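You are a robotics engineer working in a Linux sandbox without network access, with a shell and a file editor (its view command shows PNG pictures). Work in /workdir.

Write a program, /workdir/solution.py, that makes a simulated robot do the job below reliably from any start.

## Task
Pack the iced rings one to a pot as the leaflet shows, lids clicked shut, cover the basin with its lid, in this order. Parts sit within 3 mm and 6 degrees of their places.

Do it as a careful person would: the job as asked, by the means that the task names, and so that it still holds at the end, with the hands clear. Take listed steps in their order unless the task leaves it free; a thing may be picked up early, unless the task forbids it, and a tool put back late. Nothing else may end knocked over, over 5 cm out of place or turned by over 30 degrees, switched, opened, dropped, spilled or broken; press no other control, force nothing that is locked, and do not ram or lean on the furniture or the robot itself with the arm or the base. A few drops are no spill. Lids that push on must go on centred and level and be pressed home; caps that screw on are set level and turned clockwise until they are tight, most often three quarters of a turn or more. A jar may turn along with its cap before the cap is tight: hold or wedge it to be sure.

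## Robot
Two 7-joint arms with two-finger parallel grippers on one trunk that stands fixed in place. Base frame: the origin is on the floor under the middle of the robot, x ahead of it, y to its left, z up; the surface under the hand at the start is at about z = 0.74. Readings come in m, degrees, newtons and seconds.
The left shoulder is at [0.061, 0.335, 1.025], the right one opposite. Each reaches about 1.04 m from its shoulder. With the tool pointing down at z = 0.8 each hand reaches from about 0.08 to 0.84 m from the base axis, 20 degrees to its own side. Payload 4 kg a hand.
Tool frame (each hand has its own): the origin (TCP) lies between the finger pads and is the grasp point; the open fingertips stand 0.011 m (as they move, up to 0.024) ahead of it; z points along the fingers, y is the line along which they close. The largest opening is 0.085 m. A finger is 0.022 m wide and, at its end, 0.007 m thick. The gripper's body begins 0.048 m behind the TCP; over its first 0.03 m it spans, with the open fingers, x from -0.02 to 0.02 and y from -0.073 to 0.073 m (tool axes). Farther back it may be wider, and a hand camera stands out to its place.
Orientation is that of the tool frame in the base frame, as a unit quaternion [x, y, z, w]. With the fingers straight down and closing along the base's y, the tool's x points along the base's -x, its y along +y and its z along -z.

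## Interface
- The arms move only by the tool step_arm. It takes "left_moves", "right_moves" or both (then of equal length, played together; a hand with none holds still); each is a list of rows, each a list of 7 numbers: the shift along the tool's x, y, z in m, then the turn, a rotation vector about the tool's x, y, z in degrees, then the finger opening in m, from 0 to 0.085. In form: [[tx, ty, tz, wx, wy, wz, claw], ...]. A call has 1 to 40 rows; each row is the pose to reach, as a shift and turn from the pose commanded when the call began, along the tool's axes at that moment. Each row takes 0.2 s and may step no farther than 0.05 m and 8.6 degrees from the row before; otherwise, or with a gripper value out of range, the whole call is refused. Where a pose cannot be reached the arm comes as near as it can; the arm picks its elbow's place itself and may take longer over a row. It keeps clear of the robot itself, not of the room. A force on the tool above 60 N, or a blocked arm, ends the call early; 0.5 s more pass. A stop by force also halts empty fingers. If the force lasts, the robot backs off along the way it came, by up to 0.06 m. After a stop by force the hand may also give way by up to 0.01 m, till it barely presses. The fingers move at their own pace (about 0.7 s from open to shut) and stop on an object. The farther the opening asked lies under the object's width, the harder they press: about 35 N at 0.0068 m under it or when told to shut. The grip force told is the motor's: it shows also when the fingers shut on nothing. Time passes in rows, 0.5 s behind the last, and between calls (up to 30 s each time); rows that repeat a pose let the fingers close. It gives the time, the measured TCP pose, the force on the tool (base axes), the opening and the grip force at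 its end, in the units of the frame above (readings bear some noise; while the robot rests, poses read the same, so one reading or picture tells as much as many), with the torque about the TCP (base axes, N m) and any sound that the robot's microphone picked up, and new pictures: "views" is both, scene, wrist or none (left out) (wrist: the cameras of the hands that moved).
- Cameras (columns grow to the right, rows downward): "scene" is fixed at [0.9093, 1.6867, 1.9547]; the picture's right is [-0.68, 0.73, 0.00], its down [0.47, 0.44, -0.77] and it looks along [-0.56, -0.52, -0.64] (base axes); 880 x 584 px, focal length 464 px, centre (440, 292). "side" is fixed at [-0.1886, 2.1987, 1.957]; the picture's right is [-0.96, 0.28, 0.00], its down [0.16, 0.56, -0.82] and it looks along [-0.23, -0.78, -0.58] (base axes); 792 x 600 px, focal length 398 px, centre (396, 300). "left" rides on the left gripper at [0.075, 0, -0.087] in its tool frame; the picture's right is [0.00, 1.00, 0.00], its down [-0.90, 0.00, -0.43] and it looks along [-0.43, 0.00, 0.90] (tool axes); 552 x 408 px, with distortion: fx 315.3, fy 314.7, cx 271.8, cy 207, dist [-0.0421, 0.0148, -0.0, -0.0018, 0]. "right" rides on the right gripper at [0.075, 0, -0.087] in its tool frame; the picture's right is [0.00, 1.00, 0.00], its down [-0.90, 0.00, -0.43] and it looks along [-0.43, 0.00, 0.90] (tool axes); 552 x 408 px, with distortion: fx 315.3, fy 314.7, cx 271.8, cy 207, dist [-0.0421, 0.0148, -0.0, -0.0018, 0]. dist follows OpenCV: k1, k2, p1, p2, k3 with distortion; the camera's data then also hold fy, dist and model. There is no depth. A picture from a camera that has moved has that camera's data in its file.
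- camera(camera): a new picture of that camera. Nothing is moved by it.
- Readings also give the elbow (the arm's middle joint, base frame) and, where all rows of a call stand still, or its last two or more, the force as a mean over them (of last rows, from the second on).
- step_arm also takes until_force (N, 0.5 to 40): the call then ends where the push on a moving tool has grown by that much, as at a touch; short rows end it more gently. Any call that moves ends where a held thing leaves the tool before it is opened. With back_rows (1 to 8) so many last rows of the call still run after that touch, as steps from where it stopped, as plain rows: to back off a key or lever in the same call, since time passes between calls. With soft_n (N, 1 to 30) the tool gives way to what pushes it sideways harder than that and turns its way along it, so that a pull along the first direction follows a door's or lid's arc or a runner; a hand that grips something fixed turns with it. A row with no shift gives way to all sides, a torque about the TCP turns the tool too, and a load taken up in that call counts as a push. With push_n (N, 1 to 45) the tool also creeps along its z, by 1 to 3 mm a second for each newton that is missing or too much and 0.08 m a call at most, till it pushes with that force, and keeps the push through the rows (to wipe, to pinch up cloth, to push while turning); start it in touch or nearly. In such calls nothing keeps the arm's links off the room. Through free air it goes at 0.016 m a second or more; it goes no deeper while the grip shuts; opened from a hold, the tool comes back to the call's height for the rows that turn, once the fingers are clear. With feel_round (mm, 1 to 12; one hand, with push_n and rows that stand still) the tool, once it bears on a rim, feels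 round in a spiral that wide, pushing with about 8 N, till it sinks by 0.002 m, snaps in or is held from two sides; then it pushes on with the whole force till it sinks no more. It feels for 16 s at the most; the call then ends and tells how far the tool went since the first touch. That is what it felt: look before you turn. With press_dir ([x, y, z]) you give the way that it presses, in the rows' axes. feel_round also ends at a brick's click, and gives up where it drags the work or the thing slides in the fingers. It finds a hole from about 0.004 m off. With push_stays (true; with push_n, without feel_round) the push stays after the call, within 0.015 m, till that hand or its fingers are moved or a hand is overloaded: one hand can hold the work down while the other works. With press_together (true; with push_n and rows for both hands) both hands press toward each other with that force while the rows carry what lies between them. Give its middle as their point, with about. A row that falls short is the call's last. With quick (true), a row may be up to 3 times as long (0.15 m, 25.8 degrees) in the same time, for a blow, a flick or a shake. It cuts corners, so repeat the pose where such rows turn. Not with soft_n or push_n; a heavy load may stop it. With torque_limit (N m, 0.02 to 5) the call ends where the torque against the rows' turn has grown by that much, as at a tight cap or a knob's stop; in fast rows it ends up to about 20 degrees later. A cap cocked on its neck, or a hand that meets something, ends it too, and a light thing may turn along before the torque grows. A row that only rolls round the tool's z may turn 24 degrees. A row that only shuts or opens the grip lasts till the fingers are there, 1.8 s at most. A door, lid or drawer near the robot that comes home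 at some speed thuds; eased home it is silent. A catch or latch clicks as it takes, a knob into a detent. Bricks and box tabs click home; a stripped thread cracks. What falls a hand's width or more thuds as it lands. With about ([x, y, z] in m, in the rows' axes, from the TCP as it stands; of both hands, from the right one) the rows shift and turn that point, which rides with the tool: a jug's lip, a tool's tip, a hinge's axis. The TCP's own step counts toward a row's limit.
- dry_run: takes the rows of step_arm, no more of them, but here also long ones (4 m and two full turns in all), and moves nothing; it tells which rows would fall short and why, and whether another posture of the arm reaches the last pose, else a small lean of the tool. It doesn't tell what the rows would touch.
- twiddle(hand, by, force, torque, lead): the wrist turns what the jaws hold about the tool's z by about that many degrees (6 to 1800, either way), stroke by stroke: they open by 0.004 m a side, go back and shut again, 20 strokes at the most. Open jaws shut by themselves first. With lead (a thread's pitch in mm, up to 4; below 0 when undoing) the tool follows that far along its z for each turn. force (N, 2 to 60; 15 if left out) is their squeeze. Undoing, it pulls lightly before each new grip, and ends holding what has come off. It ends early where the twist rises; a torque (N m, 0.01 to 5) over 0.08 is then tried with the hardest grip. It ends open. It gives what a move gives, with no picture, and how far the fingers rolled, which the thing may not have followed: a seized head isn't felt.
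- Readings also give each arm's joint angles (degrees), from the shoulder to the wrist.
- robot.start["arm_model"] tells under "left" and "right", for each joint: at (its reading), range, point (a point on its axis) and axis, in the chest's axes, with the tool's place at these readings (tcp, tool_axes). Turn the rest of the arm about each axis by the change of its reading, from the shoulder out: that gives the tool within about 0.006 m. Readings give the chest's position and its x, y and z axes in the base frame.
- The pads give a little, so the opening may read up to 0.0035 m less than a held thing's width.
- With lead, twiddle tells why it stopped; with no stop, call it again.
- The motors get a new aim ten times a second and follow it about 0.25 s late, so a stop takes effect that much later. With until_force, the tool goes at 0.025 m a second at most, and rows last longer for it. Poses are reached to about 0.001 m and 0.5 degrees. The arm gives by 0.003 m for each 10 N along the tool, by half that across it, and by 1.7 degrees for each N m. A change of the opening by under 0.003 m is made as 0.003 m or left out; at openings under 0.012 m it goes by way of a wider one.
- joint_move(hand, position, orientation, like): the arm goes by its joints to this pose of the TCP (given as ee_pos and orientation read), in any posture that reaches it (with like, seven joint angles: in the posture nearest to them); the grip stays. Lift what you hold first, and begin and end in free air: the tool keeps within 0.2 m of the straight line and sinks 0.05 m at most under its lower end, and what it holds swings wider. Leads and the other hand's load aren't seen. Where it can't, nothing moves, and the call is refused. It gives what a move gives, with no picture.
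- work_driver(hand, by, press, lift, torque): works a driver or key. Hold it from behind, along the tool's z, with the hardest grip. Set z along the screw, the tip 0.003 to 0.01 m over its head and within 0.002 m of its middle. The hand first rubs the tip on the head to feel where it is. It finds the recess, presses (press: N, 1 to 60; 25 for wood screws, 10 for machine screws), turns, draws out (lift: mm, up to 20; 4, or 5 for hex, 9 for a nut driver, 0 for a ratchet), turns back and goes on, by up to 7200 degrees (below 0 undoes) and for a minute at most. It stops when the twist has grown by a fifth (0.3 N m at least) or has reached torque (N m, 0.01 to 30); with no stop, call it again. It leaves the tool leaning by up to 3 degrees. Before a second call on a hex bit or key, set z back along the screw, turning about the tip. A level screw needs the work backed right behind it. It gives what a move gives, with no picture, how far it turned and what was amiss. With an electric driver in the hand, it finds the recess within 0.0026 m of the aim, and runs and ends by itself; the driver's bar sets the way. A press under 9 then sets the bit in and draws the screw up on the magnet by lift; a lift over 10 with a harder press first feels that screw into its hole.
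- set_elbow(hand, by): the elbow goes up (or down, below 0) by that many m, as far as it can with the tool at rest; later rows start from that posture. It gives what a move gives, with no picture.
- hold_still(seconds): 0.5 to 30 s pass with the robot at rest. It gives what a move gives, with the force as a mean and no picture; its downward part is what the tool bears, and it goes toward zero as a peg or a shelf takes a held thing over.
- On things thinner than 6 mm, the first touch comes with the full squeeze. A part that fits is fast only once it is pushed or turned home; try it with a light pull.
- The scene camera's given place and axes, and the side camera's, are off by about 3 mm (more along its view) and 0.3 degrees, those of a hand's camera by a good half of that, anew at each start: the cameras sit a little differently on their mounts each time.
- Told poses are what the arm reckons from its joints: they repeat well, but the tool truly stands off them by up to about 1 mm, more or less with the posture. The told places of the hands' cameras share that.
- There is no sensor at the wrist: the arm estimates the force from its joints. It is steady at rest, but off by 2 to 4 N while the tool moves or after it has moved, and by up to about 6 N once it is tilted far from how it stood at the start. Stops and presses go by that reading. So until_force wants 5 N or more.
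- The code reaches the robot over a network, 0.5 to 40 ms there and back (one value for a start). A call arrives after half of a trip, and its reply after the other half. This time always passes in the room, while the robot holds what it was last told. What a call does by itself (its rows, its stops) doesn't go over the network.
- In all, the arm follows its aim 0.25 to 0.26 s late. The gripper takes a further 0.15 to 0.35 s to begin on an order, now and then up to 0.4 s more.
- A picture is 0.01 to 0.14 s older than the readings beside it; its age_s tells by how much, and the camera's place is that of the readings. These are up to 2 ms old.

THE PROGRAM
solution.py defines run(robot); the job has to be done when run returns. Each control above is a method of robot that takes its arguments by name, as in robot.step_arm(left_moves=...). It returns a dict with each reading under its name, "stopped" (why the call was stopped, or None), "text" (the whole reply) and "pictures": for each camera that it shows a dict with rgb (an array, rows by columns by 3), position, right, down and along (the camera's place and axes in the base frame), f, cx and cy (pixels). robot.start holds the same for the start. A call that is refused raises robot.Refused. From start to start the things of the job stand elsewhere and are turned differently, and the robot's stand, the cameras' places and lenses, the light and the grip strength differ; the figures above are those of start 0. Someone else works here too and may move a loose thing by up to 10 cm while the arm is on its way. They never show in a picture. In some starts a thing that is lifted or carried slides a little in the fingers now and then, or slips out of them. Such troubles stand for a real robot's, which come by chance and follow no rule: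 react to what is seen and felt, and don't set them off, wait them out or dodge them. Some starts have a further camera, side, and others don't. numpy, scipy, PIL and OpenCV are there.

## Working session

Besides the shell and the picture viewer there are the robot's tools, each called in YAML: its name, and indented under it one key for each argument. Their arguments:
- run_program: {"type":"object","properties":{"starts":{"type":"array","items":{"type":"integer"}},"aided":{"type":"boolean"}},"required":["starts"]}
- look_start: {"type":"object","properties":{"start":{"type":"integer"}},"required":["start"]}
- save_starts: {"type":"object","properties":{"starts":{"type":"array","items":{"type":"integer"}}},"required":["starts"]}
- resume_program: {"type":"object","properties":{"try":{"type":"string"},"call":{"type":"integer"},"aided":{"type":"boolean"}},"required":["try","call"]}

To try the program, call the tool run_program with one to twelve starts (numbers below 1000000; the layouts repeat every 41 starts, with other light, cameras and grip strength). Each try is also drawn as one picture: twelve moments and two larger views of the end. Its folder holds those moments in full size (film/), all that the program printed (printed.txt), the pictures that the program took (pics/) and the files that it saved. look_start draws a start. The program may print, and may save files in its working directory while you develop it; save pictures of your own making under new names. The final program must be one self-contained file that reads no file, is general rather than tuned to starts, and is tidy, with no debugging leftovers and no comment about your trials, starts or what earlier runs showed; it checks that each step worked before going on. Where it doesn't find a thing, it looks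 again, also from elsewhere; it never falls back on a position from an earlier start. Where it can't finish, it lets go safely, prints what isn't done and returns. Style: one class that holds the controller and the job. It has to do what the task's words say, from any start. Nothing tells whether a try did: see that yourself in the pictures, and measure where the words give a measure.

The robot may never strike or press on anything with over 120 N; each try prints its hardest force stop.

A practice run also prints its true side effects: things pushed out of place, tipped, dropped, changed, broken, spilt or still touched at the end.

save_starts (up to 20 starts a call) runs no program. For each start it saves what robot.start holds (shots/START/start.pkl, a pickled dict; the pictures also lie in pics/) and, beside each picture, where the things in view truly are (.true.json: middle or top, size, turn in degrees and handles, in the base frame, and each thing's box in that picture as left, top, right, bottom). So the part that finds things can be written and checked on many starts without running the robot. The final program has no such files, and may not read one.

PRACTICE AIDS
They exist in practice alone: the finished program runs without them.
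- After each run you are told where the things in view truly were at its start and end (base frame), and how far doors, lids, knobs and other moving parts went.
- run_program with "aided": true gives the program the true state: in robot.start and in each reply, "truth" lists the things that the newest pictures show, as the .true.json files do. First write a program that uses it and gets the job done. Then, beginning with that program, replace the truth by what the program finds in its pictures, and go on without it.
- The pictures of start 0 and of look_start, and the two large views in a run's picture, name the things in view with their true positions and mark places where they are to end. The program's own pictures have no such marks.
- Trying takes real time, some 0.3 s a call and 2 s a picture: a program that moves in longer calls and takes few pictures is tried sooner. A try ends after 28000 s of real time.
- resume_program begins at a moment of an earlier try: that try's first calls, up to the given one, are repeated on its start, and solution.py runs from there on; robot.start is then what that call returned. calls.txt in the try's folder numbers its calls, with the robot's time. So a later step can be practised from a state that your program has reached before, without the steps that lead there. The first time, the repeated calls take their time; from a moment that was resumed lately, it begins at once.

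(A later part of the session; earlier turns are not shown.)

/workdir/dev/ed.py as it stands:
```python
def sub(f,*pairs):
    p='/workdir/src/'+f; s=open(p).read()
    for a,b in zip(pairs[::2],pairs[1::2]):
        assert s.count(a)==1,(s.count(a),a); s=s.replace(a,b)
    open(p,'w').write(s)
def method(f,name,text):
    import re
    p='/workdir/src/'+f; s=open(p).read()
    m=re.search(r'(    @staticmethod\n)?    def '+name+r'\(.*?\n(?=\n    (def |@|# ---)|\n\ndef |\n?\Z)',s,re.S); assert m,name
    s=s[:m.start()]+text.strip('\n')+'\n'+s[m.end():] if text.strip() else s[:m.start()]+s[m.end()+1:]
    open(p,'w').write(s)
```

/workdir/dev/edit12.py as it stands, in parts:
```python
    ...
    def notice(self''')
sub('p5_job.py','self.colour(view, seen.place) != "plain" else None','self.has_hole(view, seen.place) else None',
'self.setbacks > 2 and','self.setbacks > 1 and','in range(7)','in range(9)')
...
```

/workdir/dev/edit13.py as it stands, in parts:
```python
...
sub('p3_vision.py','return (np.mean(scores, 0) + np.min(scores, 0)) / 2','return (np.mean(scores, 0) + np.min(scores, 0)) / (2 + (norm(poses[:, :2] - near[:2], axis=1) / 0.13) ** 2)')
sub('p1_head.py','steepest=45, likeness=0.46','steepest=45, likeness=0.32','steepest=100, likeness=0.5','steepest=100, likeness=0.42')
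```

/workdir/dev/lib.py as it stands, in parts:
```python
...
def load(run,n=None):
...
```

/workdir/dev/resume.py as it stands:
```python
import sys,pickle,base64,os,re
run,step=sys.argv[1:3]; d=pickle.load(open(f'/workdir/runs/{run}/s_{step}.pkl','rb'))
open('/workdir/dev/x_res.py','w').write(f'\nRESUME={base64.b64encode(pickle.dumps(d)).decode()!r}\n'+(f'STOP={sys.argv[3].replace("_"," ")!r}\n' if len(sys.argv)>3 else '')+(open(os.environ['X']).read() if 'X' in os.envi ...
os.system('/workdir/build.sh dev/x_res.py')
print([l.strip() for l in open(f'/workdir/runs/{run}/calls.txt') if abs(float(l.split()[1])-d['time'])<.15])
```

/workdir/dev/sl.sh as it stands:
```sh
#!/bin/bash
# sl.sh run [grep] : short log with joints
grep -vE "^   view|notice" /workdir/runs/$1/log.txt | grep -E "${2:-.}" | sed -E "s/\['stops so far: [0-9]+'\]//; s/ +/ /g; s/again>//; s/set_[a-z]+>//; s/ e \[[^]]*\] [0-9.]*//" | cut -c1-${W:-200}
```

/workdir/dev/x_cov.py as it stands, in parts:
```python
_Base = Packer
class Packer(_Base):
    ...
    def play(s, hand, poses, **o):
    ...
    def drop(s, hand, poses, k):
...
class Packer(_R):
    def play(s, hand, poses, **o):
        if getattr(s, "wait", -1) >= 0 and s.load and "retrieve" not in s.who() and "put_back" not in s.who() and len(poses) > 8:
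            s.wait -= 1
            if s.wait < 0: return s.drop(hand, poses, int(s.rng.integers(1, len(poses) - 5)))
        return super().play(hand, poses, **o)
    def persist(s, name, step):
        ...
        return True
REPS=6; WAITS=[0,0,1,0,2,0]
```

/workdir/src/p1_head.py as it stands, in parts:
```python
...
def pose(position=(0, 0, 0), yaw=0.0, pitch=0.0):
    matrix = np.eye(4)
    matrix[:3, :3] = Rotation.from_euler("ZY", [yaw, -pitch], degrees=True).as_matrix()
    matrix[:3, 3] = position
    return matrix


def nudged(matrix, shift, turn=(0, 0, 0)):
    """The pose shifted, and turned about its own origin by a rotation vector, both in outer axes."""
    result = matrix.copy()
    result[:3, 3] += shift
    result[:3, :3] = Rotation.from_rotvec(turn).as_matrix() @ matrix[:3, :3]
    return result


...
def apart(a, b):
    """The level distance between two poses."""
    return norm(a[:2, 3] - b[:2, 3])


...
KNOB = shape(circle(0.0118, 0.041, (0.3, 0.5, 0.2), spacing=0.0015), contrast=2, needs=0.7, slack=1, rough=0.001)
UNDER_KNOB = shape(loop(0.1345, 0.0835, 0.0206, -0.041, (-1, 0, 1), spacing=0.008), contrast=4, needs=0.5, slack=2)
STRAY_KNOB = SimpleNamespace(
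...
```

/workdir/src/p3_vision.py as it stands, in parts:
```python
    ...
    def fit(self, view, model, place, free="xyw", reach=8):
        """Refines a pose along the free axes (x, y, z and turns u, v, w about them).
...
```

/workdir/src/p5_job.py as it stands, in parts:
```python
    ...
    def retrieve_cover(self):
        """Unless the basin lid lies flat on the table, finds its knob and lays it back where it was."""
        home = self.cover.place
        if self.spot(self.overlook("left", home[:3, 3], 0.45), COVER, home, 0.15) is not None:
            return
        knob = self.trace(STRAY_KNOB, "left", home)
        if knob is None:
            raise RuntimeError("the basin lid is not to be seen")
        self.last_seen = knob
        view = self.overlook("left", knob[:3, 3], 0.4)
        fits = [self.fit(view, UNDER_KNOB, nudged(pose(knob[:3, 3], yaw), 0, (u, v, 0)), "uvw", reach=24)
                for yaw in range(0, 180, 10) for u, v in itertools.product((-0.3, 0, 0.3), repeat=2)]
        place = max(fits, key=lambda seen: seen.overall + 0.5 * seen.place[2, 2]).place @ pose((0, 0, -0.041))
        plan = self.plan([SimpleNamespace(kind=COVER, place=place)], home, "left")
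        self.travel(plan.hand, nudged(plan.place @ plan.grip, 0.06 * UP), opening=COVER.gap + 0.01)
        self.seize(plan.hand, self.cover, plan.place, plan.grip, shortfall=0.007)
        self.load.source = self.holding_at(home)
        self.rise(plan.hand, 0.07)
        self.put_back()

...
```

```bash
cd /workdir; W=170 dev/sl.sh $(ls runs | tail -1) "=====|DROP|!!!!|SCAN|plan|seize n|put_back>lower|leant|COVER spot|covered"
```

```text
===== cover the basin 0
 fit COVER spot ok sup 1.00 sh 1.00 [0.4594 0.0857 0.7448] y90.0 d [-0.1 -0. 0.4] 
 plan left basin lid [0.459 0.086] yaw -15 pitch 24 clear 20.0 tilt 0 spin -90 z 0.744 t 0.0
 980.7 l take>seize n3 p [0.4561 0.0858 0.8006] y-15 pi24 F [-0.1, -0.3, -2.0] w 0.0257 26.9 q [ 21 36 -23 124 94 22 -112] ey 0.25 
DROP basin lid [0.532 0.427 0.822]
!!!! RuntimeError('the load has left the fingers')
 fit COVER spot NO sup 0.00 sh 1.00 [0.4934 0.0243 0.7475] y89.1 d [ 0.9 12.7 3.1] 
 fit COVER spot NO sup 0.00 sh 1.00 [0.4887 0.0615 0.7616] y89.2 d [-5.4 0.4 17.2] 
 fit COVER spot NO sup 0.00 sh 1.00 [0.4926 0.0713 0.7514] y89.3 d [ 0. -19.8 7. ] 
 SCAN 6 knob 0.46 [0.532 0.426 0.848] tilt 1 off 17 t 10
 plan left basin lid [0.527 0.424] yaw 7 pitch 17 clear 20.0 tilt 8 spin -68 z 0.808 t 0.0
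1047.4 l retrieve_cover>seize n3 p [0.5308 0.4266 0.8636] y7 pi17 F [1.7, 0.0, -1.4] w 0.0257 28.0 q [-41 33 -37 112 35 28 -25] ey 0.48 
1058.9 l retrieve_cover>put_back>lower n25 p [0.4569 0.0854 0.8056] y-15 pi24 F [1.9, -0.1, -1.8] w 0.0257 26.8 q [ 32 33 -8 125 92 13 -112] ey 0.21 ["stopped in row 21 (
 fit COVER spot ok sup 1.00 sh 1.00 [0.4608 0.0845 0.7448] y89.3 d [-0.3 -0.6 0.4] 
 plan left basin lid [0.461 0.085] yaw -16 pitch 24 clear 20.0 tilt 0 spin -91 z 0.744 t 0.0
1088.5 l take>seize n3 p [0.4569 0.0852 0.8006] y-16 pi24 F [0.7, 0.4, -0.2] w 0.0257 27.4 q [-118 -39 -140 124 -91 17 69] ey 0.08 
1118.5 l covered>overlook>travel n11 p [0.4781 0.4428 1.0504] y0 pi24 F [2.2, 1.1, -1.5] w 0.0849 0.1 q [-135 -15 -96 107 -35 56 52] ey 0.24 
 fit BASIN covered ok sup 1.00 sh 1.00 [0.5358 0.4432 0.7964] y111.5 d [-0. 0.1 0. ] 
 fit KNOB covered ok sup 0.96 sh 1.00 [0.5359 0.4442 0.7954] y111.5 d [0.2 1. 0. ] 
===== cover the basin 115
 fit COVER spot NO sup 0.00 sh 1.00 [0.4927 0.034 0.7486] y89.2 d [ 1.9 20.6 4.2] 
 fit COVER spot NO sup 0.00 sh 1.00 [0.4859 0.0622 0.7681] y89.3 d [-6.4 -0.7 23.7] 
 fit COVER spot NO sup 0.00 sh 1.00 [0.4942 0.0984 0.7467] y89.4 d [0.4 1. 2.3] 
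 SCAN 21 knob 0.45 [0.536 0.444 0.84 ] tilt 2 off 1 t 10
 plan left basin lid [0.534 0.452] yaw 5 pitch 22 clear 20.0 tilt 12 spin -70 z 0.799 t 0.0
1175.0 l retrieve_cover>seize n3 p [0.5341 0.4413 0.8546] y5 pi22 F [1.5, 0.7, 0.3] w 0.0273 28.7 q [-25 30 -24 119 67 23 -58] ey 0.42 
1186.7 l retrieve_cover>put_back>lower n25 p [0.4565 0.0846 0.8046] y-15 pi24 F [0.6, 0.5, 1.0] w 0.0257 31.4 q [ 19 36 -26 124 91 24 -108] ey 0.26 ["stopped in row 21 (l
 fit COVER spot ok sup 1.00 sh 1.00 [0.4589 0.0845 0.745 ] y89.2 d [-0.4 0.6 0.6] 
 plan left basin lid [0.459 0.085] yaw -16 pitch 24 clear 20.0 tilt 0 spin -91 z 0.744 t 0.0
1216.3 l take>seize n3 p [0.4553 0.0849 0.8003] y-16 pi24 F [0.9, 1.6, 2.5] w 0.0257 27.4 q [-138 -34 -168 125 -11 -1 -6] ey 0.16 
DROP basin lid [0.535 0.439 0.822]
!!!! RuntimeError('the load has left the fingers')
 fit COVER spot NO sup 0.00 sh 1.00 [0.4934 0.0289 0.7475] y89.2 d [ 1.2 15.7 3.1] 
 fit COVER spot NO sup 0.00 sh 1.00 [0.4869 0.0624 0.7661] y89.3 d [-5.3 -3.3 21.7] 
 fit COVER spot NO sup 0.00 sh 1.00 [0.4934 0.0834 0.7495] y89.4 d [ 1.1 -12.3 5.1] 
 SCAN 31 knob 0.48 [0.535 0.441 0.844] tilt 3 off 2 t 10
 plan left basin lid [0.534 0.439] yaw 6 pitch 22 clear 20.0 tilt 3 spin -69 z 0.803 t 0.0
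1286.6 l retrieve_cover>seize n3 p [0.532 0.4426 0.8597] y6 pi22 F [1.5, -0.1, 2.5] w 0.0257 27.7 q [-42 31 -33 117 36 18 -23] ey 0.48 
1298.4 l retrieve_cover>put_back>lower n25 p [0.4565 0.0845 0.8047] y-16 pi24 F [1.0, -0.4, -1.1] w 0.0257 27.1 q [ 36 33 -2 125 95 9 -114] ey 0.2 ["stopped in row 22 (le
 fit COVER spot ok sup 1.00 sh 1.00 [0.4601 0.0838 0.7448] y89.5 d [-0.6 0. 0.4] 
 plan left basin lid [0.46 0.084] yaw -15 pitch 24 clear 20.0 tilt 0 spin -90 z 0.744 t 0.1
1327.9 l take>seize n3 p [0.4574 0.0837 0.8007] y-15 pi24 F [1.1, 0.0, -0.8] w 0.0257 27.1 q [-140 -34 -172 125 -72 -3 55] ey 0.17 
1357.7 l covered>overlook>travel n11 p [0.4764 0.4435 1.0504] y0 pi24 F [2.3, 0.7, -0.9] w 0.0849 0.0 q [-134 -14 -96 107 -35 56 52] ey 0.24 
 fit BASIN covered ok sup 1.00 sh 1.00 [0.5354 0.4433 0.7964] y111.4 d [0. 0.5 0. ] 
 fit KNOB covered ok sup 0.92 sh 1.00 [0.5349 0.4429 0.7954] y111.5 d [-0.5 0.1 0. ] 
===== cover the basin 278
 fit COVER spot NO sup 0.00 sh 1.00 [0.4933 0.0339 0.7475] y89.4 d [ 0.1 21. 3.1] 
 fit COVER spot NO sup 0.00 sh 1.00 [0.4915 0.0567 0.7531] y89.4 d [-3.2 0.2 8.7] 
 fit COVER spot NO sup 0.00 sh 1.00 [0.4917 0.0639 0.7526] y89.4 d [ -2.9 -22.5 8.2] 
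 SCAN 46 knob 0.45 [0.535 0.443 0.84 ] tilt 2 off 1 t 10
 plan left basin lid [0.532 0.445] yaw 8 pitch 21 clear 20.0 tilt 5 spin -67 z 0.799 t 0.0
1415.3 l retrieve_cover>seize n3 p [0.5321 0.4416 0.856 ] y8 pi21 F [0.2, -0.5, -0.3] w 0.026 27.5 q [-32 30 -28 117 51 21 -43] ey 0.45 
1426.8 l retrieve_cover>put_back>lower n25 p [0.4558 0.0841 0.8042] y-15 pi24 F [1.8, 0.0, 1.9] w 0.0257 27.4 q [ 24 35 -19 124 92 20 -110] ey 0.24 ["stopped in row 21 (l
 fit COVER spot ok sup 1.00 sh 1.00 [0.4592 0.0846 0.7447] y88.3 d [ 0.5 -0.3 0.3] 
 plan left basin lid [0.459 0.085] yaw -17 pitch 24 clear 20.0 tilt 0 spin -92 z 0.744 t 0.0
1455.9 l take>seize n3 p [0.4556 0.085 0.8008] y-17 pi24 F [2.3, 0.9, 1.0] w 0.0257 27.3 q [-110 -44 -128 124 -92 26 69] ey 0.05 
DROP basin lid [0.522 0.456 0.829]
!!!! RuntimeError('the load has left the fingers')
 fit COVER spot NO sup 0.00 sh 1.00 [0.4929 0.0332 0.7486] y89.2 d [ 1.8 19.7 4.2] 
 fit COVER spot NO sup 0.00 sh 1.00 [0.4875 0.0621 0.7644] y89.3 d [-5.2 0.6 20. ] 
 fit COVER spot NO sup 0.00 sh 1.00 [0.4922 0.0693 0.7518] y89.3 d [ -0.5 -22.2 7.4] 
 SCAN 57 knob 0.45 [0.521 0.458 0.846] tilt 3 off 35 t 10
 SCAN 60 knob 0.48 [0.521 0.457 0.846] tilt 6 off 1 t 11
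 plan left basin lid [0.519 0.443] yaw 8 pitch 17 clear 20.0 tilt 21 spin -69 z 0.808 t 0.0
1547.4 l retrieve_cover>seize n3 p [0.5192 0.4625 0.8663] y8 pi17 F [0.6, -2.0, 9.9] w 0.0205 9.1 q [-175 -46 -116 109 -74 74 80] ey 0.29 
!!!! RuntimeError('the basin lid is not properly in the fingers')
 fit COVER spot NO sup 0.00 sh 1.00 [0.4932 0.0349 0.7479] y89.3 d [ 0.6 21.4 3.5] 
 fit COVER spot NO sup 0.00 sh 1.00 [0.4912 0.0566 0.7542] y89.3 d [-1.4 1.1 9.8] 
 fit COVER spot NO sup 0.00 sh 1.00 [0.4902 0.0656 0.7572] y89.3 d [ -3.9 -19.9 12.8] 
 SCAN 65 knob 0.41 [0.522 0.451 0.845] tilt 8 off 6 t 11
 plan left basin lid [0.516 0.451] yaw 6 pitch 15 clear 20.0 tilt 9 spin -69 z 0.805 t 0.0
1611.2 l retrieve_cover>seize n3 p [0.5209 0.4512 0.8604] y6 pi15 F [1.1, 0.0, 0.3] w 0.0257 27.1 q [-41 32 -36 112 36 30 -23] ey 0.48 
1623.3 l retrieve_cover>put_back>lower n25 p [0.4558 0.0847 0.8023] y-16 pi24 F [1.7, 0.6, -0.5] w 0.0257 27.0 q [ 32 34 -7 125 94 12 -112] ey 0.21 ["stopped in row 24 (l
 fit COVER spot ok sup 1.00 sh 1.00 [0.4604 0.0836 0.7447] y86.6 d [ 0.7 -0.4 0.3] 
 plan left basin lid [0.46 0.084] yaw -18 pitch 24 clear 20.0 tilt 0 spin -93 z 0.744 t 0.1
1652.8 l take>seize n3 p [0.458 0.0842 0.8007] y-18 pi24 F [2.2, 0.2, 0.3] w 0.0257 27.3 q [-117 -40 -138 124 -94 19 75] ey 0.08 
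1683.1 l covered>overlook>travel n11 p [0.4779 0.4431 1.0508] y0 pi24 F [2.4, -0.6, -1.2] w 0.0849 0.1 q [-135 -16 -95 106 -36 57 53] ey 0.24 
 fit BASIN covered ok sup 1.00 sh 1.00 [0.5352 0.4433 0.7964] y111.4 d [-0.3 0.4 0. ] 
 fit KNOB covered ok sup 1.00 sh 1.00 [0.5354 0.4439 0.7954] y111.4 d [-0.2 1. 0. ] 
===== cover the basin 521
 fit COVER spot NO sup 0.00 sh 1.00 [0.4937 0.0164 0.7458] y89.3 d [0.3 4. 1.4] 
 fit COVER spot NO sup 0.00 sh 1.00 [0.4876 0.0622 0.7641] y89.2 d [-5.8 6.2 19.7] 
 fit COVER spot NO sup 0.00 sh 1.00 [0.4918 0.0644 0.7528] y89.2 d [ -1.6 -21.5 8.4] 
 SCAN 80 knob 0.47 [0.535 0.444 0.84 ] tilt 4 off 1 t 12
 plan left basin lid [0.534 0.452] yaw 4 pitch 22 clear 20.0 tilt 11 spin -71 z 0.800 t 0.0
1742.5 l retrieve_cover>seize n3 p [0.5323 0.4411 0.8546] y4 pi22 F [1.8, 0.9, 1.9] w 0.0273 28.9 q [-24 29 -23 120 69 22 -58] ey 0.42 
1754.1 l retrieve_cover>put_back>lower n25 p [0.4566 0.0841 0.8047] y-18 pi24 F [0.5, 0.1, 1.7] w 0.0257 31.2 q [ 18 36 -26 124 95 23 -108] ey 0.26 ["stopped in row 21 (l
 fit COVER spot ok sup 1.00 sh 1.00 [0.4603 0.0838 0.7448] y86.6 d [-0.2 -0.6 0.4] 
 plan left basin lid [0.46 0.084] yaw -18 pitch 24 clear 20.0 tilt 0 spin -93 z 0.744 t 0.0
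1783.6 l take>seize n3 p [0.4569 0.0841 0.8007] y-19 pi24 F [0.6, -1.6, -0.4] w 0.0257 27.5 q [-140 -34 -170 125 -16 -2 2] ey 0.17 
DROP basin lid [0.46 0.083 0.792]
!!!! RuntimeError('the load has left the fingers')
 fit COVER spot ok sup 1.00 sh 1.00 [0.4575 0.0818 0.7446] y86.9 d [ 0.1 -0.1 0.2] 
 fit COVER spot ok sup 1.00 sh 1.00 [0.4575 0.0822 0.7449] y86.9 d [0.1 0.4 0.5] 
 plan left basin lid [0.457 0.082] yaw -18 pitch 24 clear 20.0 tilt 0 spin -93 z 0.744 t 0.1
1831.4 l take>seize n3 p [0.4548 0.0819 0.8007] y-18 pi24 F [2.2, 0.0, -0.9] w 0.0257 27.9 q [ 55 35 24 126 78 -6 -98] ey 0.14 
1862.2 l covered>overlook>travel n11 p [0.4768 0.4435 1.0501] y0 pi24 F [1.5, 0.4, -0.3] w 0.0849 0.0 q [-85 11 -73 107 6 46 11] ey 0.41 
 fit BASIN covered ok sup 1.00 sh 1.00 [0.5353 0.4439 0.7964] y111.4 d [-0.4 0.4 0. ] 
 fit KNOB covered ok sup 0.98 sh 1.00 [0.5355 0.4439 0.7954] y111.4 d [-0.2 0.4 0. ] 
===== cover the basin 647
 fit COVER spot NO sup 0.00 sh 1.00 [0.4936 0.0276 0.747 ] y89.2 d [-0. 15. 2.6] 
 fit COVER spot NO sup 0.00 sh 1.00 [0.486 0.0628 0.7684] y89.3 d [-7.7 -2.3 24. ] 
 fit COVER spot NO sup 0.00 sh 1.00 [0.4932 0.0789 0.75 ] y89.4 d [ -2. -16.2 5.6] 
 SCAN 100 knob 0.47 [0.535 0.444 0.84 ] tilt 2 off 0 t 11
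 plan left basin lid [0.533 0.446] yaw 8 pitch 22 clear 20.0 tilt 5 spin -67 z 0.799 t 0.0
1917.2 l retrieve_cover>seize n3 p [0.5334 0.4428 0.8554] y9 pi21 F [2.4, -0.5, -0.1] w 0.026 27.3 q [-31 30 -26 117 51 20 -43] ey 0.44 
1928.9 l retrieve_cover>put_back>lower n25 p [0.4545 0.0824 0.8041] y-18 pi24 F [1.4, -0.9, 0.5] w 0.0257 27.1 q [ 24 35 -18 124 93 18 -109] ey 0.24 ["stopped in row 21 (
 fit COVER spot ok sup 1.00 sh 1.00 [0.4573 0.082 0.7449] y85.9 d [-0.3 0.4 0.5] 
 plan left basin lid [0.457 0.082] yaw -19 pitch 24 clear 20.0 tilt 0 spin -94 z 0.744 t 0.0
1958.0 l take>seize n3 p [0.454 0.0823 0.801 ] y-19 pi24 F [1.9, -0.2, -0.3] w 0.0257 27.6 q [-112 -42 -131 124 -92 24 72] ey 0.06 
DROP basin lid [0.534 0.445 0.902]
!!!! RuntimeError('the load has left the fingers')
 fit COVER spot NO sup 0.00 sh 1.00 [0.4932 0.0379 0.7485] y89.3 d [ 0.1 25.3 4.1] 
 fit COVER spot NO sup 0.00 sh 1.00 [0.4883 0.063 0.7624] y89.3 d [-6.4 -2. 18. ] 
 fit COVER spot NO sup 0.00 sh 1.00 [0.493 0.0738 0.7504] y89.3 d [ -0.2 -21.3 6. ] 
 SCAN 112 knob 0.47 [0.534 0.442 0.84 ] tilt 3 off 2 t 11
 plan left basin lid [0.519 0.438] yaw 7 pitch -7 clear 20.0 tilt 23 spin -68 z 0.803 t 0.1
2033.5 l retrieve_cover>seize n3 p [0.5378 0.4426 0.8546] y7 pi-7 F [1.2, -1.2, 0.0] w 0.0257 27.6 q [-38 49 -44 83 31 68 -18] ey 0.53 
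2045.0 l retrieve_cover>put_back>lower n24 p [0.4538 0.0822 0.8037] y-19 pi16 F [2.3, -0.6, 1.9] w 0.0257 27.6 q [ 14 37 -30 117 61 25 -72] ey 0.28 ["stopped in row 21 (l
 fit COVER spot ok sup 1.00 sh 1.00 [0.4589 0.0818 0.7448] y84.3 d [0.2 0.2 0.4] 
 plan left basin lid [0.459 0.082] yaw -21 pitch 24 clear 20.0 tilt 0 spin -96 z 0.744 t 0.0
2074.3 l take>seize n3 p [0.4558 0.0822 0.8006] y-21 pi24 F [1.9, 0.0, -0.5] w 0.0257 27.2 q [-113 -43 -131 124 -94 26 76] ey 0.06 
2104.6 l covered>overlook>travel n11 p [0.4778 0.4431 1.0512] y0 pi24 F [2.4, -0.1, -1.0] w 0.0849 0.0 q [-134 -18 -92 106 -39 59 56] ey 0.23 
 fit BASIN covered ok sup 1.00 sh 1.00 [0.5354 0.4435 0.7964] y111.5 d [0.1 0.1 0. ] 
 fit KNOB covered ok sup 1.00 sh 1.00 [0.535 0.4438 0.7954] y111.5 d [-0.3 0.4 0. ] 
===== cover the basin 825
 fit COVER spot NO sup 0.00 sh 1.00 [0.4933 0.0303 0.7481] y89.2 d [ 2.7 16.7 3.7] 
 fit COVER spot NO sup 0.00 sh 1.00 [0.4913 0.0584 0.7542] y89.3 d [0.7 7.3 9.8] 
 fit COVER spot NO sup 0.00 sh 1.00 [0.492 0.0659 0.7526] y89.4 d [ -0.1 -15.1 8.2] 
 SCAN 127 knob 0.45 [0.535 0.444 0.84 ] tilt 6 off 0 t 8
 plan left basin lid [0.533 0.446] yaw 8 pitch 21 clear 20.0 tilt 5 spin -67 z 0.799 t 0.0
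2158.5 l retrieve_cover>seize n3 p [0.5324 0.4424 0.8553] y8 pi21 F [2.0, -1.2, 0.2] w 0.026 27.0 q [-32 30 -27 117 52 21 -44] ey 0.44 
2170.6 l retrieve_cover>put_back>lower n25 p [0.4557 0.0821 0.8038] y-21 pi24 F [1.8, 0.3, 0.7] w 0.0257 26.6 q [ 23 35 -18 125 96 17 -108] ey 0.24 ["stopped in row 24 (l
 fit COVER spot ok sup 1.00 sh 1.00 [0.459 0.0818 0.7449] y83.1 d [-0.1 0.7 0.5] 
 plan left basin lid [0.459 0.082] yaw -22 pitch 24 clear 20.0 tilt 0 spin -97 z 0.744 t 0.0
2200.1 l take>seize n3 p [0.4555 0.082 0.8007] y-22 pi24 F [1.8, -0.5, -0.5] w 0.0257 27.4 q [-114 -42 -131 124 -94 26 77] ey 0.06 
DROP basin lid [0.46 0.085 0.822]
!!!! RuntimeError('the load has left the fingers')
 fit COVER spot ok sup 1.00 sh 1.00 [0.4596 0.0861 0.745 ] y85.4 d [0.7 0.5 0.6] 
 fit COVER spot ok sup 1.00 sh 1.00 [0.4596 0.086 0.745 ] y85.5 d [0.7 0.4 0.6] 
 plan left basin lid [0.46 0.086] yaw -20 pitch 24 clear 20.0 tilt 0 spin -95 z 0.744 t 0.0
2247.2 l take>seize n3 p [0.4561 0.0866 0.8006] y-20 pi24 F [0.7, -0.1, 1.1] w 0.0257 27.2 q [ 54 35 25 126 76 -8 -94] ey 0.14 
2277.5 l covered>overlook>travel n11 p [0.4772 0.4434 1.0506] y-0 pi24 F [0.6, -1.2, -0.7] w 0.0849 0.1 q [-86 13 -76 106 10 47 8] ey 0.42 
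 fit BASIN covered ok sup 1.00 sh 1.00 [0.5354 0.4437 0.7964] y111.5 d [-0.1 0.2 0. ] 
 fit KNOB covered ok sup 1.00 sh 1.00 [0.5366 0.4434 0.7954] y111.5 d [ 1.2 -0.1 0. ] 
===== clear the hands 942
```

```bash
cd /workdir; python3 - <<'E'
import sys; sys.path.insert(0,'dev')
from ed import *
sub('p5_job.py','''        fits = [self.fit(view, UNDER_KNOB, nudged(pose(knob[:3, 3], yaw), 0, (u, v, 0)), "uvw", reach=24)
                for yaw in range(0, 180, 10) for u, v in itertools.product((-0.3, 0, 0.3), repeat=2)]
        place = max(fits, key=lambda seen: seen.overall + 0.5 * seen.place[2, 2]).place @ pose((0, 0, -0.041))
''','''        fits = [self.fit(view, UNDER_KNOB, knob @ pose(yaw=yaw), "w", reach=24) for yaw in range(0, 180, 6)]
        place = max(fits, key=lambda seen: seen.overall).place @ pose((0, 0, -0.041))
''')
sub('p1_head.py','''spacing=0.008), contrast=4, needs=0.5, slack=2)''','''spacing=0.008), contrast=4, needs=0.5, slack=4)''')
s=open('dev/x_cov.py').read()
s=s.replace('''            s.wait -= 1
            if s.wait < 0: return s.drop(hand, poses, int(s.rng.integers(1, len(poses) - 5)))
''','''            d = [apart(p @ s.load.held, s.basin.place) for p in poses]
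            if min(d) < s.wait:
                k = next(i for i, x in enumerate(d) if x < s.wait); s.wait = -1
                s.opening[hand] = s.opening[hand]
                _Base.play(s, hand, poses[:k + 1], views="none")
                return s.drop(hand, [poses[k]] * 5, 0)
''').replace("WAITS=[0,0,1,0,2,0]","WAITS=[.2,.15,.11,.08,.13,.05]")
open('dev/x_cov.py','w').write(s)
E
X=dev/x_cov.py python3 dev/resume.py 025_start36 cover_the_basin
```

```text
1508 solution.py
['353 1011.2 s step_arm']
```

resume_program:
  try: "025_start36"
  call: 353

```text
start 36: the program ran to its end; ended at 3803 s after 560 calls; force stops 0; side effects: none; picture: runs/034_start36/film.png
truly, at the start (base frame, m): filling board middle [0.78, 0.091, 0.748], turned -90.0 degrees; biscuit pot middle [0.514, -0.166, 0.756], turned -83.0 degrees; iced ring middle [0.609, 0.428, 0.75], turned 125.0 degrees; biscuit pot middle [0.524, -0.251, 0.756], turned -83.0 degrees; iced ring middle [0.729, 0.439, 0.75], turned 175.0 degrees; biscuit pot middle [0.512, -0.343, 0.756], turned 82.0 degrees; iced ring middle [0.652, 0.458, 0.75], turned -135.0 degrees; biscuit pot middle [0.592, -0.156, 0.756], turned -83.0 degrees; iced ring middle [0.602, 0.349, 0.75], turned -85.0 degrees; biscuit pot middle [0.603, -0.242, 0.756], turned -83.0 degrees; iced ring middle [0.694, 0.488, 0.75], turned -35.0 degrees; biscuit pot middle [0.603, -0.341, 0.756], turned 129.0 degrees; iced ring middle [0.644, 0.379, 0.75], turned 15.0 degrees; flavour sign middle [0.822, -0.215, 0.774], turned -83.0 degrees; pot lid middle [0.671, -0.147, 0.752], turned -83.0 degrees; pot lid middle [0.681, -0.232, 0.752], turned -83.0 degrees
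truly, at the end (base frame, m): filling board middle [0.78, 0.091, 0.748], turned -90.0 degrees; biscuit pot middle [0.729, 0.172, 0.759], turned -63.0 degrees; iced ring middle [0.73, 0.091, 0.758], turned 17.0 degrees; biscuit pot middle [0.73, 0.092, 0.759], turned -58.0 degrees; iced ring middle [0.81, 0.091, 0.758], turned 145.0 degrees; biscuit pot middle [0.73, 0.012, 0.759], turned 127.0 degrees; iced ring middle [0.729, 0.171, 0.758], turned -92.0 degrees; biscuit pot middle [0.81, 0.092, 0.759], turned -73.0 degrees; iced ring middle [0.81, 0.011, 0.758], turned -34.0 degrees; biscuit pot middle [0.809, 0.172, 0.759], turned -62.0 degrees; iced ring middle [0.808, 0.173, 0.758], turned -105.0 degrees; biscuit pot middle [0.81, 0.011, 0.759], turned 149.0 degrees; iced ring middle [0.729, 0.012, 0.758], turned 2.0 degrees; flavour sign middle [0.858, 0.092, 0.777], turned -90.0 degrees; pot lid middle [0.729, 0.172, 0.775], turned -83.0 degrees; pot lid middle [0.809, 0.172, 0.775], turned -65.0 degrees
cover the basin: the load has left the fingers
cover the basin: the left hand fell short
cover the basin: the load has left the fingers
cover the basin: the load has left the fingers
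cover the basin: the load has left the fingers
cover the basin: the load has left the fingers
cover the basin: the load has left the fingers
The job is done.
```

```bash
cd /workdir; W=130 dev/sl.sh $(ls runs | tail -1) "=====|DROP|!!!!|SCAN|plan|retrieve_cover>seize n|leant|COVER spot ok|KNOB covered"
```

```text
===== cover the basin 0
 fit COVER spot ok sup 1.00 sh 1.00 [0.5597 0.0851 0.7451] y89.9 d [-0.4 -0. 0.7] 
 plan left basin lid [0.56 0.085] yaw 15 pitch 24 clear 20.0 tilt 0 spin -90 z 0.744 t 0.1
DROP basin lid [0.6 0.232 0.822]
!!!! RuntimeError('the load has left the fingers')
 SCAN 6 knob 0.45 [0.602 0.22 0.824] tilt 9 off 12 t 9
 plan left basin lid [0.596 0.223] yaw -42 pitch 15 clear 20.0 tilt 9 spin -117 z 0.784 t 0.0
1105.0 l retrieve_cover>seize n3 p [0.6019 0.221 0.8419] y-41 pi15 F [0.6, 2.2, 5.0] w 0.0267 43.0 q [ 37 47 53 96 119 -57 -99] ey
 fit COVER spot ok sup 1.00 sh 1.00 [0.5603 0.0837 0.7452] y92.6 d [0.1 0.3 0.8] 
 plan left basin lid [0.56 0.084] yaw -72 pitch 24 clear 20.0 tilt 0 spin -87 z 0.744 t 0.1
!!!! RuntimeError('the left hand fell short')
 fit COVER spot ok sup 1.00 sh 1.00 [0.5621 0.0852 0.7454] y92.4 d [0.6 0.3 1. ] 
 fit COVER spot ok sup 1.00 sh 1.00 [0.5622 0.0853 0.7451] y92.4 d [0.7 0.4 0.7] 
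 plan left basin lid [0.562 0.085] yaw -73 pitch 16 clear 20.0 tilt 0 spin -88 z 0.744 t 0.1
 fit KNOB covered ok sup 0.85 sh 1.00 [0.6521 0.418 0.7954] y35.2 d [ 3.5 -0.6 0. ] 
===== cover the basin 194
 SCAN 32 knob 0.38 [0.652 0.418 0.839] tilt 8 off 3 t 11
 SCAN 35 knob 0.32 [0.652 0.419 0.839] tilt 13 off 87 t 9
 SCAN 38 knob 0.28 [0.651 0.419 0.841] tilt 18 off 88 t 10
 SCAN 41 knob 0.34 [0.651 0.419 0.839] tilt 15 off 91 t 10
 SCAN 44 knob 0.27 [0.651 0.418 0.84 ] tilt 9 off 92 t 10
 SCAN 47 knob 0.30 [0.651 0.417 0.841] tilt 8 off 90 t 10
 SCAN 50 knob 0.32 [0.651 0.42 0.833] tilt 21 off 90 t 11
 SCAN 53 knob 0.01 [0.466 0.042 0.836] tilt 32 off 105 t 10
 SCAN 56 knob 0.02 [0.593 0.226 0.825] tilt 40 off 154 t 12
 SCAN 59 knob 0.12 [0.607 0.276 0.792] tilt 32 off 114 t 12
 SCAN 62 knob 0.14 [0.587 0.283 0.804] tilt 40 off 139 t 10
 SCAN 65 knob 0.01 [0.53 0.21 0.845] tilt 23 off 138 t 11
 SCAN 68 knob 0.00 [0.381 0.002 0.836] tilt 40 off 136 t 10
 SCAN 71 knob 0.00 [ 0.471 -0.042 0.804] tilt 26 off 144 t 12
 plan left basin lid [0.652 0.412] yaw -36 pitch 28 clear 20.0 tilt 8 spin -140 z 0.798 t 0.1
1598.1 l retrieve_cover>seize n3 p [0.6494 0.4217 0.8538] y-36 pi28 F [-1.5, 1.8, 2.3] w 0.0267 43.5 q [-57 77 -87 85 66 61 10] ey
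 fit COVER spot ok sup 1.00 sh 1.00 [0.5616 0.0833 0.7454] y90.6 d [-0.5 0.6 1. ] 
 plan left basin lid [0.562 0.083] yaw 16 pitch 24 clear 20.0 tilt 0 spin -89 z 0.744 t 0.1
DROP basin lid [0.616 0.288 0.822]
!!!! RuntimeError('the load has left the fingers')
 SCAN 81 knob 0.44 [0.619 0.271 0.83 ] tilt 28 off 17 t 11
 plan left basin lid [0.61 0.288] yaw -30 pitch 1 clear 18.0 tilt 28 spin -129 z 0.793 t 0.1
1698.2 l retrieve_cover>seize n3 p [0.6194 0.266 0.8445] y-29 pi1 F [-0.7, 0.8, 2.7] w 0.0264 43.8 q [ -4 47 -33 85 48 59 -18] ey 
 fit COVER spot ok sup 1.00 sh 1.00 [0.5612 0.084 0.7451] y94.8 d [-0.6 -0.3 0.7] 
 plan left basin lid [0.561 0.084] yaw -70 pitch 16 clear 20.0 tilt 0 spin -85 z 0.744 t 0.1
 fit KNOB covered ok sup 0.92 sh 1.00 [0.6527 0.415 0.7954] y35.5 d [ 3.8 -3.1 0. ] 
===== cover the basin 641
 SCAN 97 knob 0.39 [0.652 0.415 0.838] tilt 9 off 5 t 9
 SCAN 100 knob 0.32 [0.652 0.416 0.838] tilt 14 off 87 t 9
 SCAN 103 knob 0.27 [0.654 0.415 0.838] tilt 25 off 91 t 9
 SCAN 106 knob 0.38 [0.652 0.415 0.838] tilt 14 off 94 t 10
 SCAN 109 knob 0.28 [0.653 0.415 0.836] tilt 11 off 94 t 11
 SCAN 112 knob 0.30 [0.652 0.415 0.839] tilt 8 off 89 t 12
 SCAN 115 knob 0.31 [0.652 0.416 0.836] tilt 20 off 87 t 11
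 SCAN 118 knob 0.02 [0.543 0.228 0.843] tilt 40 off 146 t 12
 SCAN 121 knob 0.00 [0.64 0.182 0.843] tilt 26 off 99 t 11
 SCAN 124 knob 0.13 [0.591 0.267 0.797] tilt 35 off 107 t 9
 SCAN 127 knob 0.13 [0.567 0.284 0.829] tilt 40 off 133 t 10
 SCAN 130 knob 0.01 [0.515 0.211 0.841] tilt 40 off 135 t 12
 SCAN 133 knob 0.01 [ 0.437 -0.033 0.822] tilt 24 off 88 t 11
 SCAN 136 knob 0.00 [ 0.45 -0.016 0.811] tilt 26 off 158 t 12
 plan left basin lid [0.646 0.414] yaw -30 pitch 17 clear 20.0 tilt 9 spin -135 z 0.798 t 0.1
2104.3 l retrieve_cover>seize n3 p [0.6517 0.4172 0.8534] y-30 pi17 F [-1.6, 1.7, 3.4] w 0.0273 43.7 q [-49 71 -81 79 63 68 3] ey 
 fit COVER spot ok sup 1.00 sh 1.00 [0.5619 0.0827 0.7452] y84.7 d [-0.8 -0.5 0.8] 
 plan left basin lid [0.562 0.083] yaw 10 pitch 24 clear 20.0 tilt 0 spin -95 z 0.744 t 0.1
DROP basin lid [0.626 0.322 0.822]
!!!! RuntimeError('the load has left the fingers')
 SCAN 146 knob 0.40 [0.634 0.291 0.83 ] tilt 21 off 32 t 10
 SCAN 149 knob 0.44 [0.635 0.292 0.831] tilt 24 off 0 t 10
 plan left basin lid [0.631 0.308] yaw -38 pitch -2 clear 18.1 tilt 24 spin -138 z 0.794 t 0.1
2226.4 l retrieve_cover>seize n3 p [0.6337 0.2871 0.8455] y-38 pi-2 F [-0.2, 2.8, 5.5] w 0.0255 43.8 q [ -8 50 -38 82 51 63 -7] ey
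 fit COVER spot ok sup 1.00 sh 1.00 [0.5627 0.0824 0.7451] y84.5 d [ 0.4 -0.2 0.7] 
 plan left basin lid [0.563 0.082] yaw 9 pitch 24 clear 20.0 tilt 0 spin -96 z 0.744 t 0.1
 fit KNOB covered ok sup 0.92 sh 1.00 [0.6501 0.4168 0.7954] y35.8 d [0.2 0.8 0. ] 
===== cover the basin 1103
 SCAN 164 knob 0.40 [0.65 0.417 0.838] tilt 14 off 1 t 10
 SCAN 167 knob 0.31 [0.649 0.416 0.836] tilt 16 off 91 t 9
 SCAN 170 knob 0.27 [0.65 0.418 0.841] tilt 18 off 88 t 9
 SCAN 173 knob 0.36 [0.649 0.417 0.84 ] tilt 12 off 89 t 10
 SCAN 176 knob 0.30 [0.649 0.416 0.839] tilt 12 off 89 t 10
 SCAN 179 knob 0.28 [0.649 0.416 0.84 ] tilt 10 off 90 t 9
 SCAN 182 knob 0.30 [0.649 0.418 0.835] tilt 21 off 92 t 12
 SCAN 185 knob 0.03 [0.573 0.246 0.808] tilt 39 off 164 t 12
 SCAN 188 knob 0.00 [0.643 0.123 0.839] tilt 32 off 42 t 9
 SCAN 191 knob 0.13 [0.597 0.261 0.835] tilt 25 off 102 t 12
 SCAN 194 knob 0.13 [0.601 0.265 0.811] tilt 39 off 134 t 10
 SCAN 197 knob 0.00 [0.496 0.205 0.848] tilt 10 off 125 t 11
 SCAN 200 knob 0.00 [0.386 0.007 0.84 ] tilt 24 off 132 t 13
 SCAN 203 knob 0.00 [ 0.473 -0.01 0.839] tilt 33 off 136 t 12
 plan left basin lid [0.644 0.424] yaw -36 pitch 10 clear 20.0 tilt 14 spin -141 z 0.798 t 0.1
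2617.2 l retrieve_cover>seize n3 p [0.6499 0.4158 0.8534] y-36 pi10 F [1.8, 0.7, 3.3] w 0.0261 43.7 q [-44 68 -78 80 69 72 3] ey 0
 fit COVER spot ok sup 1.00 sh 1.00 [0.5632 0.0828 0.7451] y84.4 d [0.3 0.6 0.7] 
 plan left basin lid [0.563 0.083] yaw 9 pitch 24 clear 20.0 tilt 0 spin -96 z 0.744 t 0.1
DROP basin lid [0.634 0.353 0.822]
!!!! RuntimeError('the load has left the fingers')
 SCAN 213 knob 0.44 [0.634 0.354 0.846] tilt 8 off 1 t 10
 plan left basin lid [0.633 0.348] yaw -29 pitch 26 clear 20.0 tilt 8 spin -133 z 0.805 t 0.1
2718.8 l retrieve_cover>seize n3 p [0.632 0.3572 0.8614] y-29 pi26 F [-0.5, -0.7, 6.1] w 0.0267 43.8 q [-42 47 -44 94 16 33 27] ey
 fit COVER spot ok sup 1.00 sh 1.00 [0.5631 0.0824 0.7453] y84.5 d [-0.2 -0.2 0.9] 
 plan left basin lid [0.563 0.082] yaw 10 pitch 24 clear 20.0 tilt 0 spin -95 z 0.744 t 0.1
 fit KNOB covered ok sup 0.94 sh 1.00 [0.6501 0.4165 0.7954] y35.8 d [-0. 0.5 0. ] 
===== cover the basin 1522
 SCAN 228 knob 0.40 [0.65 0.416 0.839] tilt 13 off 0 t 13
 SCAN 231 knob 0.34 [0.65 0.416 0.838] tilt 13 off 90 t 11
 SCAN 234 knob 0.27 [0.65 0.417 0.838] tilt 22 off 89 t 12
 SCAN 237 knob 0.35 [0.65 0.417 0.838] tilt 14 off 89 t 12
 SCAN 240 knob 0.29 [0.65 0.416 0.84 ] tilt 9 off 89 t 11
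 SCAN 243 knob 0.30 [0.649 0.416 0.84 ] tilt 8 off 89 t 13
 SCAN 246 knob 0.31 [0.65 0.417 0.835] tilt 20 off 91 t 10
 SCAN 249 knob 0.01 [0.454 0.012 0.794] tilt 37 off 130 t 12
 SCAN 252 knob 0.00 [0.637 0.178 0.842] tilt 32 off 97 t 11
 SCAN 255 knob 0.14 [0.591 0.28 0.798] tilt 40 off 121 t 9
 SCAN 258 knob 0.14 [0.568 0.285 0.827] tilt 39 off 134 t 12
 SCAN 261 knob 0.00 [0.497 0.203 0.848] tilt 7 off 123 t 10
 SCAN 264 knob 0.00 [ 0.484 -0.033 0.827] tilt 21 off 51 t 12
 SCAN 267 knob 0.01 [ 0.48 -0.034 0.823] tilt 40 off 134 t 12
 plan left basin lid [0.643 0.422] yaw -32 pitch 11 clear 20.0 tilt 13 spin -137 z 0.799 t 0.1
3120.5 l retrieve_cover>seize n3 p [0.6499 0.4163 0.8545] y-32 pi11 F [-0.5, 0.5, 1.1] w 0.0264 43.8 q [-44 67 -77 80 68 72 -1] ey
 fit COVER spot ok sup 1.00 sh 1.00 [0.564 0.0824 0.745 ] y81.1 d [0.5 0.1 0.6] 
 plan left basin lid [0.564 0.082] yaw 6 pitch 24 clear 20.0 tilt 0 spin -99 z 0.744 t 0.1
DROP basin lid [0.622 0.304 0.822]
!!!! RuntimeError('the load has left the fingers')
 SCAN 277 knob 0.43 [0.626 0.285 0.834] tilt 20 off 20 t 11
 SCAN 280 knob 0.47 [0.626 0.285 0.833] tilt 21 off 0 t 9
 plan left basin lid [0.622 0.299] yaw -31 pitch 9 clear 19.9 tilt 21 spin -133 z 0.795 t 0.1
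3242.3 l retrieve_cover>seize n3 p [0.6242 0.2814 0.8482] y-31 pi8 F [-1.6, 1.3, 4.0] w 0.0255 43.8 q [-12 44 -38 93 52 48 -17] ey
 fit COVER spot ok sup 1.00 sh 1.00 [0.5644 0.0812 0.7453] y81.7 d [0.4 0.7 0.9] 
 plan left basin lid [0.564 0.081] yaw 7 pitch 24 clear 20.0 tilt 0 spin -98 z 0.744 t 0.1
 fit KNOB covered ok sup 0.81 sh 1.00 [0.6496 0.4167 0.7954] y35.8 d [-0.6 0.7 0. ] 
===== cover the basin 1980
 SCAN 295 knob 0.38 [0.649 0.417 0.84 ] tilt 11 off 1 t 10
 SCAN 298 knob 0.30 [0.65 0.417 0.839] tilt 9 off 91 t 10
 SCAN 301 knob 0.26 [0.649 0.417 0.84 ] tilt 23 off 90 t 10
 SCAN 304 knob 0.36 [0.649 0.417 0.84 ] tilt 9 off 88 t 10
 SCAN 307 knob 0.28 [0.651 0.417 0.836] tilt 12 off 90 t 12
 SCAN 310 knob 0.30 [0.649 0.416 0.839] tilt 11 off 90 t 12
 SCAN 313 knob 0.29 [0.649 0.418 0.835] tilt 22 off 92 t 10
 SCAN 316 knob 0.05 [0.596 0.225 0.843] tilt 14 off 148 t 10
 SCAN 319 knob 0.00 [0.622 0.167 0.84 ] tilt 38 off 92 t 9
 SCAN 322 knob 0.13 [0.592 0.267 0.795] tilt 34 off 110 t 10
 SCAN 325 knob 0.13 [0.57 0.289 0.818] tilt 40 off 139 t 11
 SCAN 328 knob 0.00 [0.5 0.176 0.844] tilt 39 off 98 t 10
 SCAN 331 knob 0.01 [ 0.436 -0.03 0.809] tilt 29 off 90 t 9
 SCAN 334 knob 0.00 [ 0.499 -0.022 0.847] tilt 37 off 114 t 9
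 plan left basin lid [0.641 0.418] yaw -43 pitch 15 clear 20.0 tilt 11 spin -149 z 0.799 t 0.1
3626.8 l retrieve_cover>seize n3 p [0.6494 0.4188 0.8555] y-43 pi15 F [-1.8, 1.6, 6.7] w 0.0264 43.7 q [-47 74 -84 72 62 77 19] ey
 fit COVER spot ok sup 1.00 sh 1.00 [0.5655 0.0808 0.745 ] y82.9 d [-0.6 -0.1 0.6] 
 plan left basin lid [0.566 0.081] yaw 8 pitch 24 clear 20.0 tilt 0 spin -97 z 0.744 t 0.1
DROP basin lid [0.641 0.38 0.822]
!!!! RuntimeError('the load has left the fingers')
 SCAN 344 knob 0.41 [0.642 0.379 0.845] tilt 8 off 0 t 10
 plan left basin lid [0.638 0.383] yaw -40 pitch 8 clear 20.0 tilt 8 spin -145 z 0.805 t 0.1
3728.8 l retrieve_cover>seize n3 p [0.6421 0.3791 0.8603] y-40 pi8 F [-1.5, 2.8, 4.4] w 0.0261 43.9 q [-28 49 -39 78 28 57 27] ey 
 fit COVER spot ok sup 1.00 sh 1.00 [0.5658 0.0808 0.7453] y86.8 d [ 0.1 -0. 0.9] 
 plan left basin lid [0.566 0.081] yaw 12 pitch 24 clear 20.0 tilt 0 spin -93 z 0.744 t 0.1
 fit KNOB covered ok sup 0.85 sh 1.00 [0.6498 0.4167 0.7954] y35.8 d [-0.2 0.6 0. ] 
===== clear the hands 2411
```

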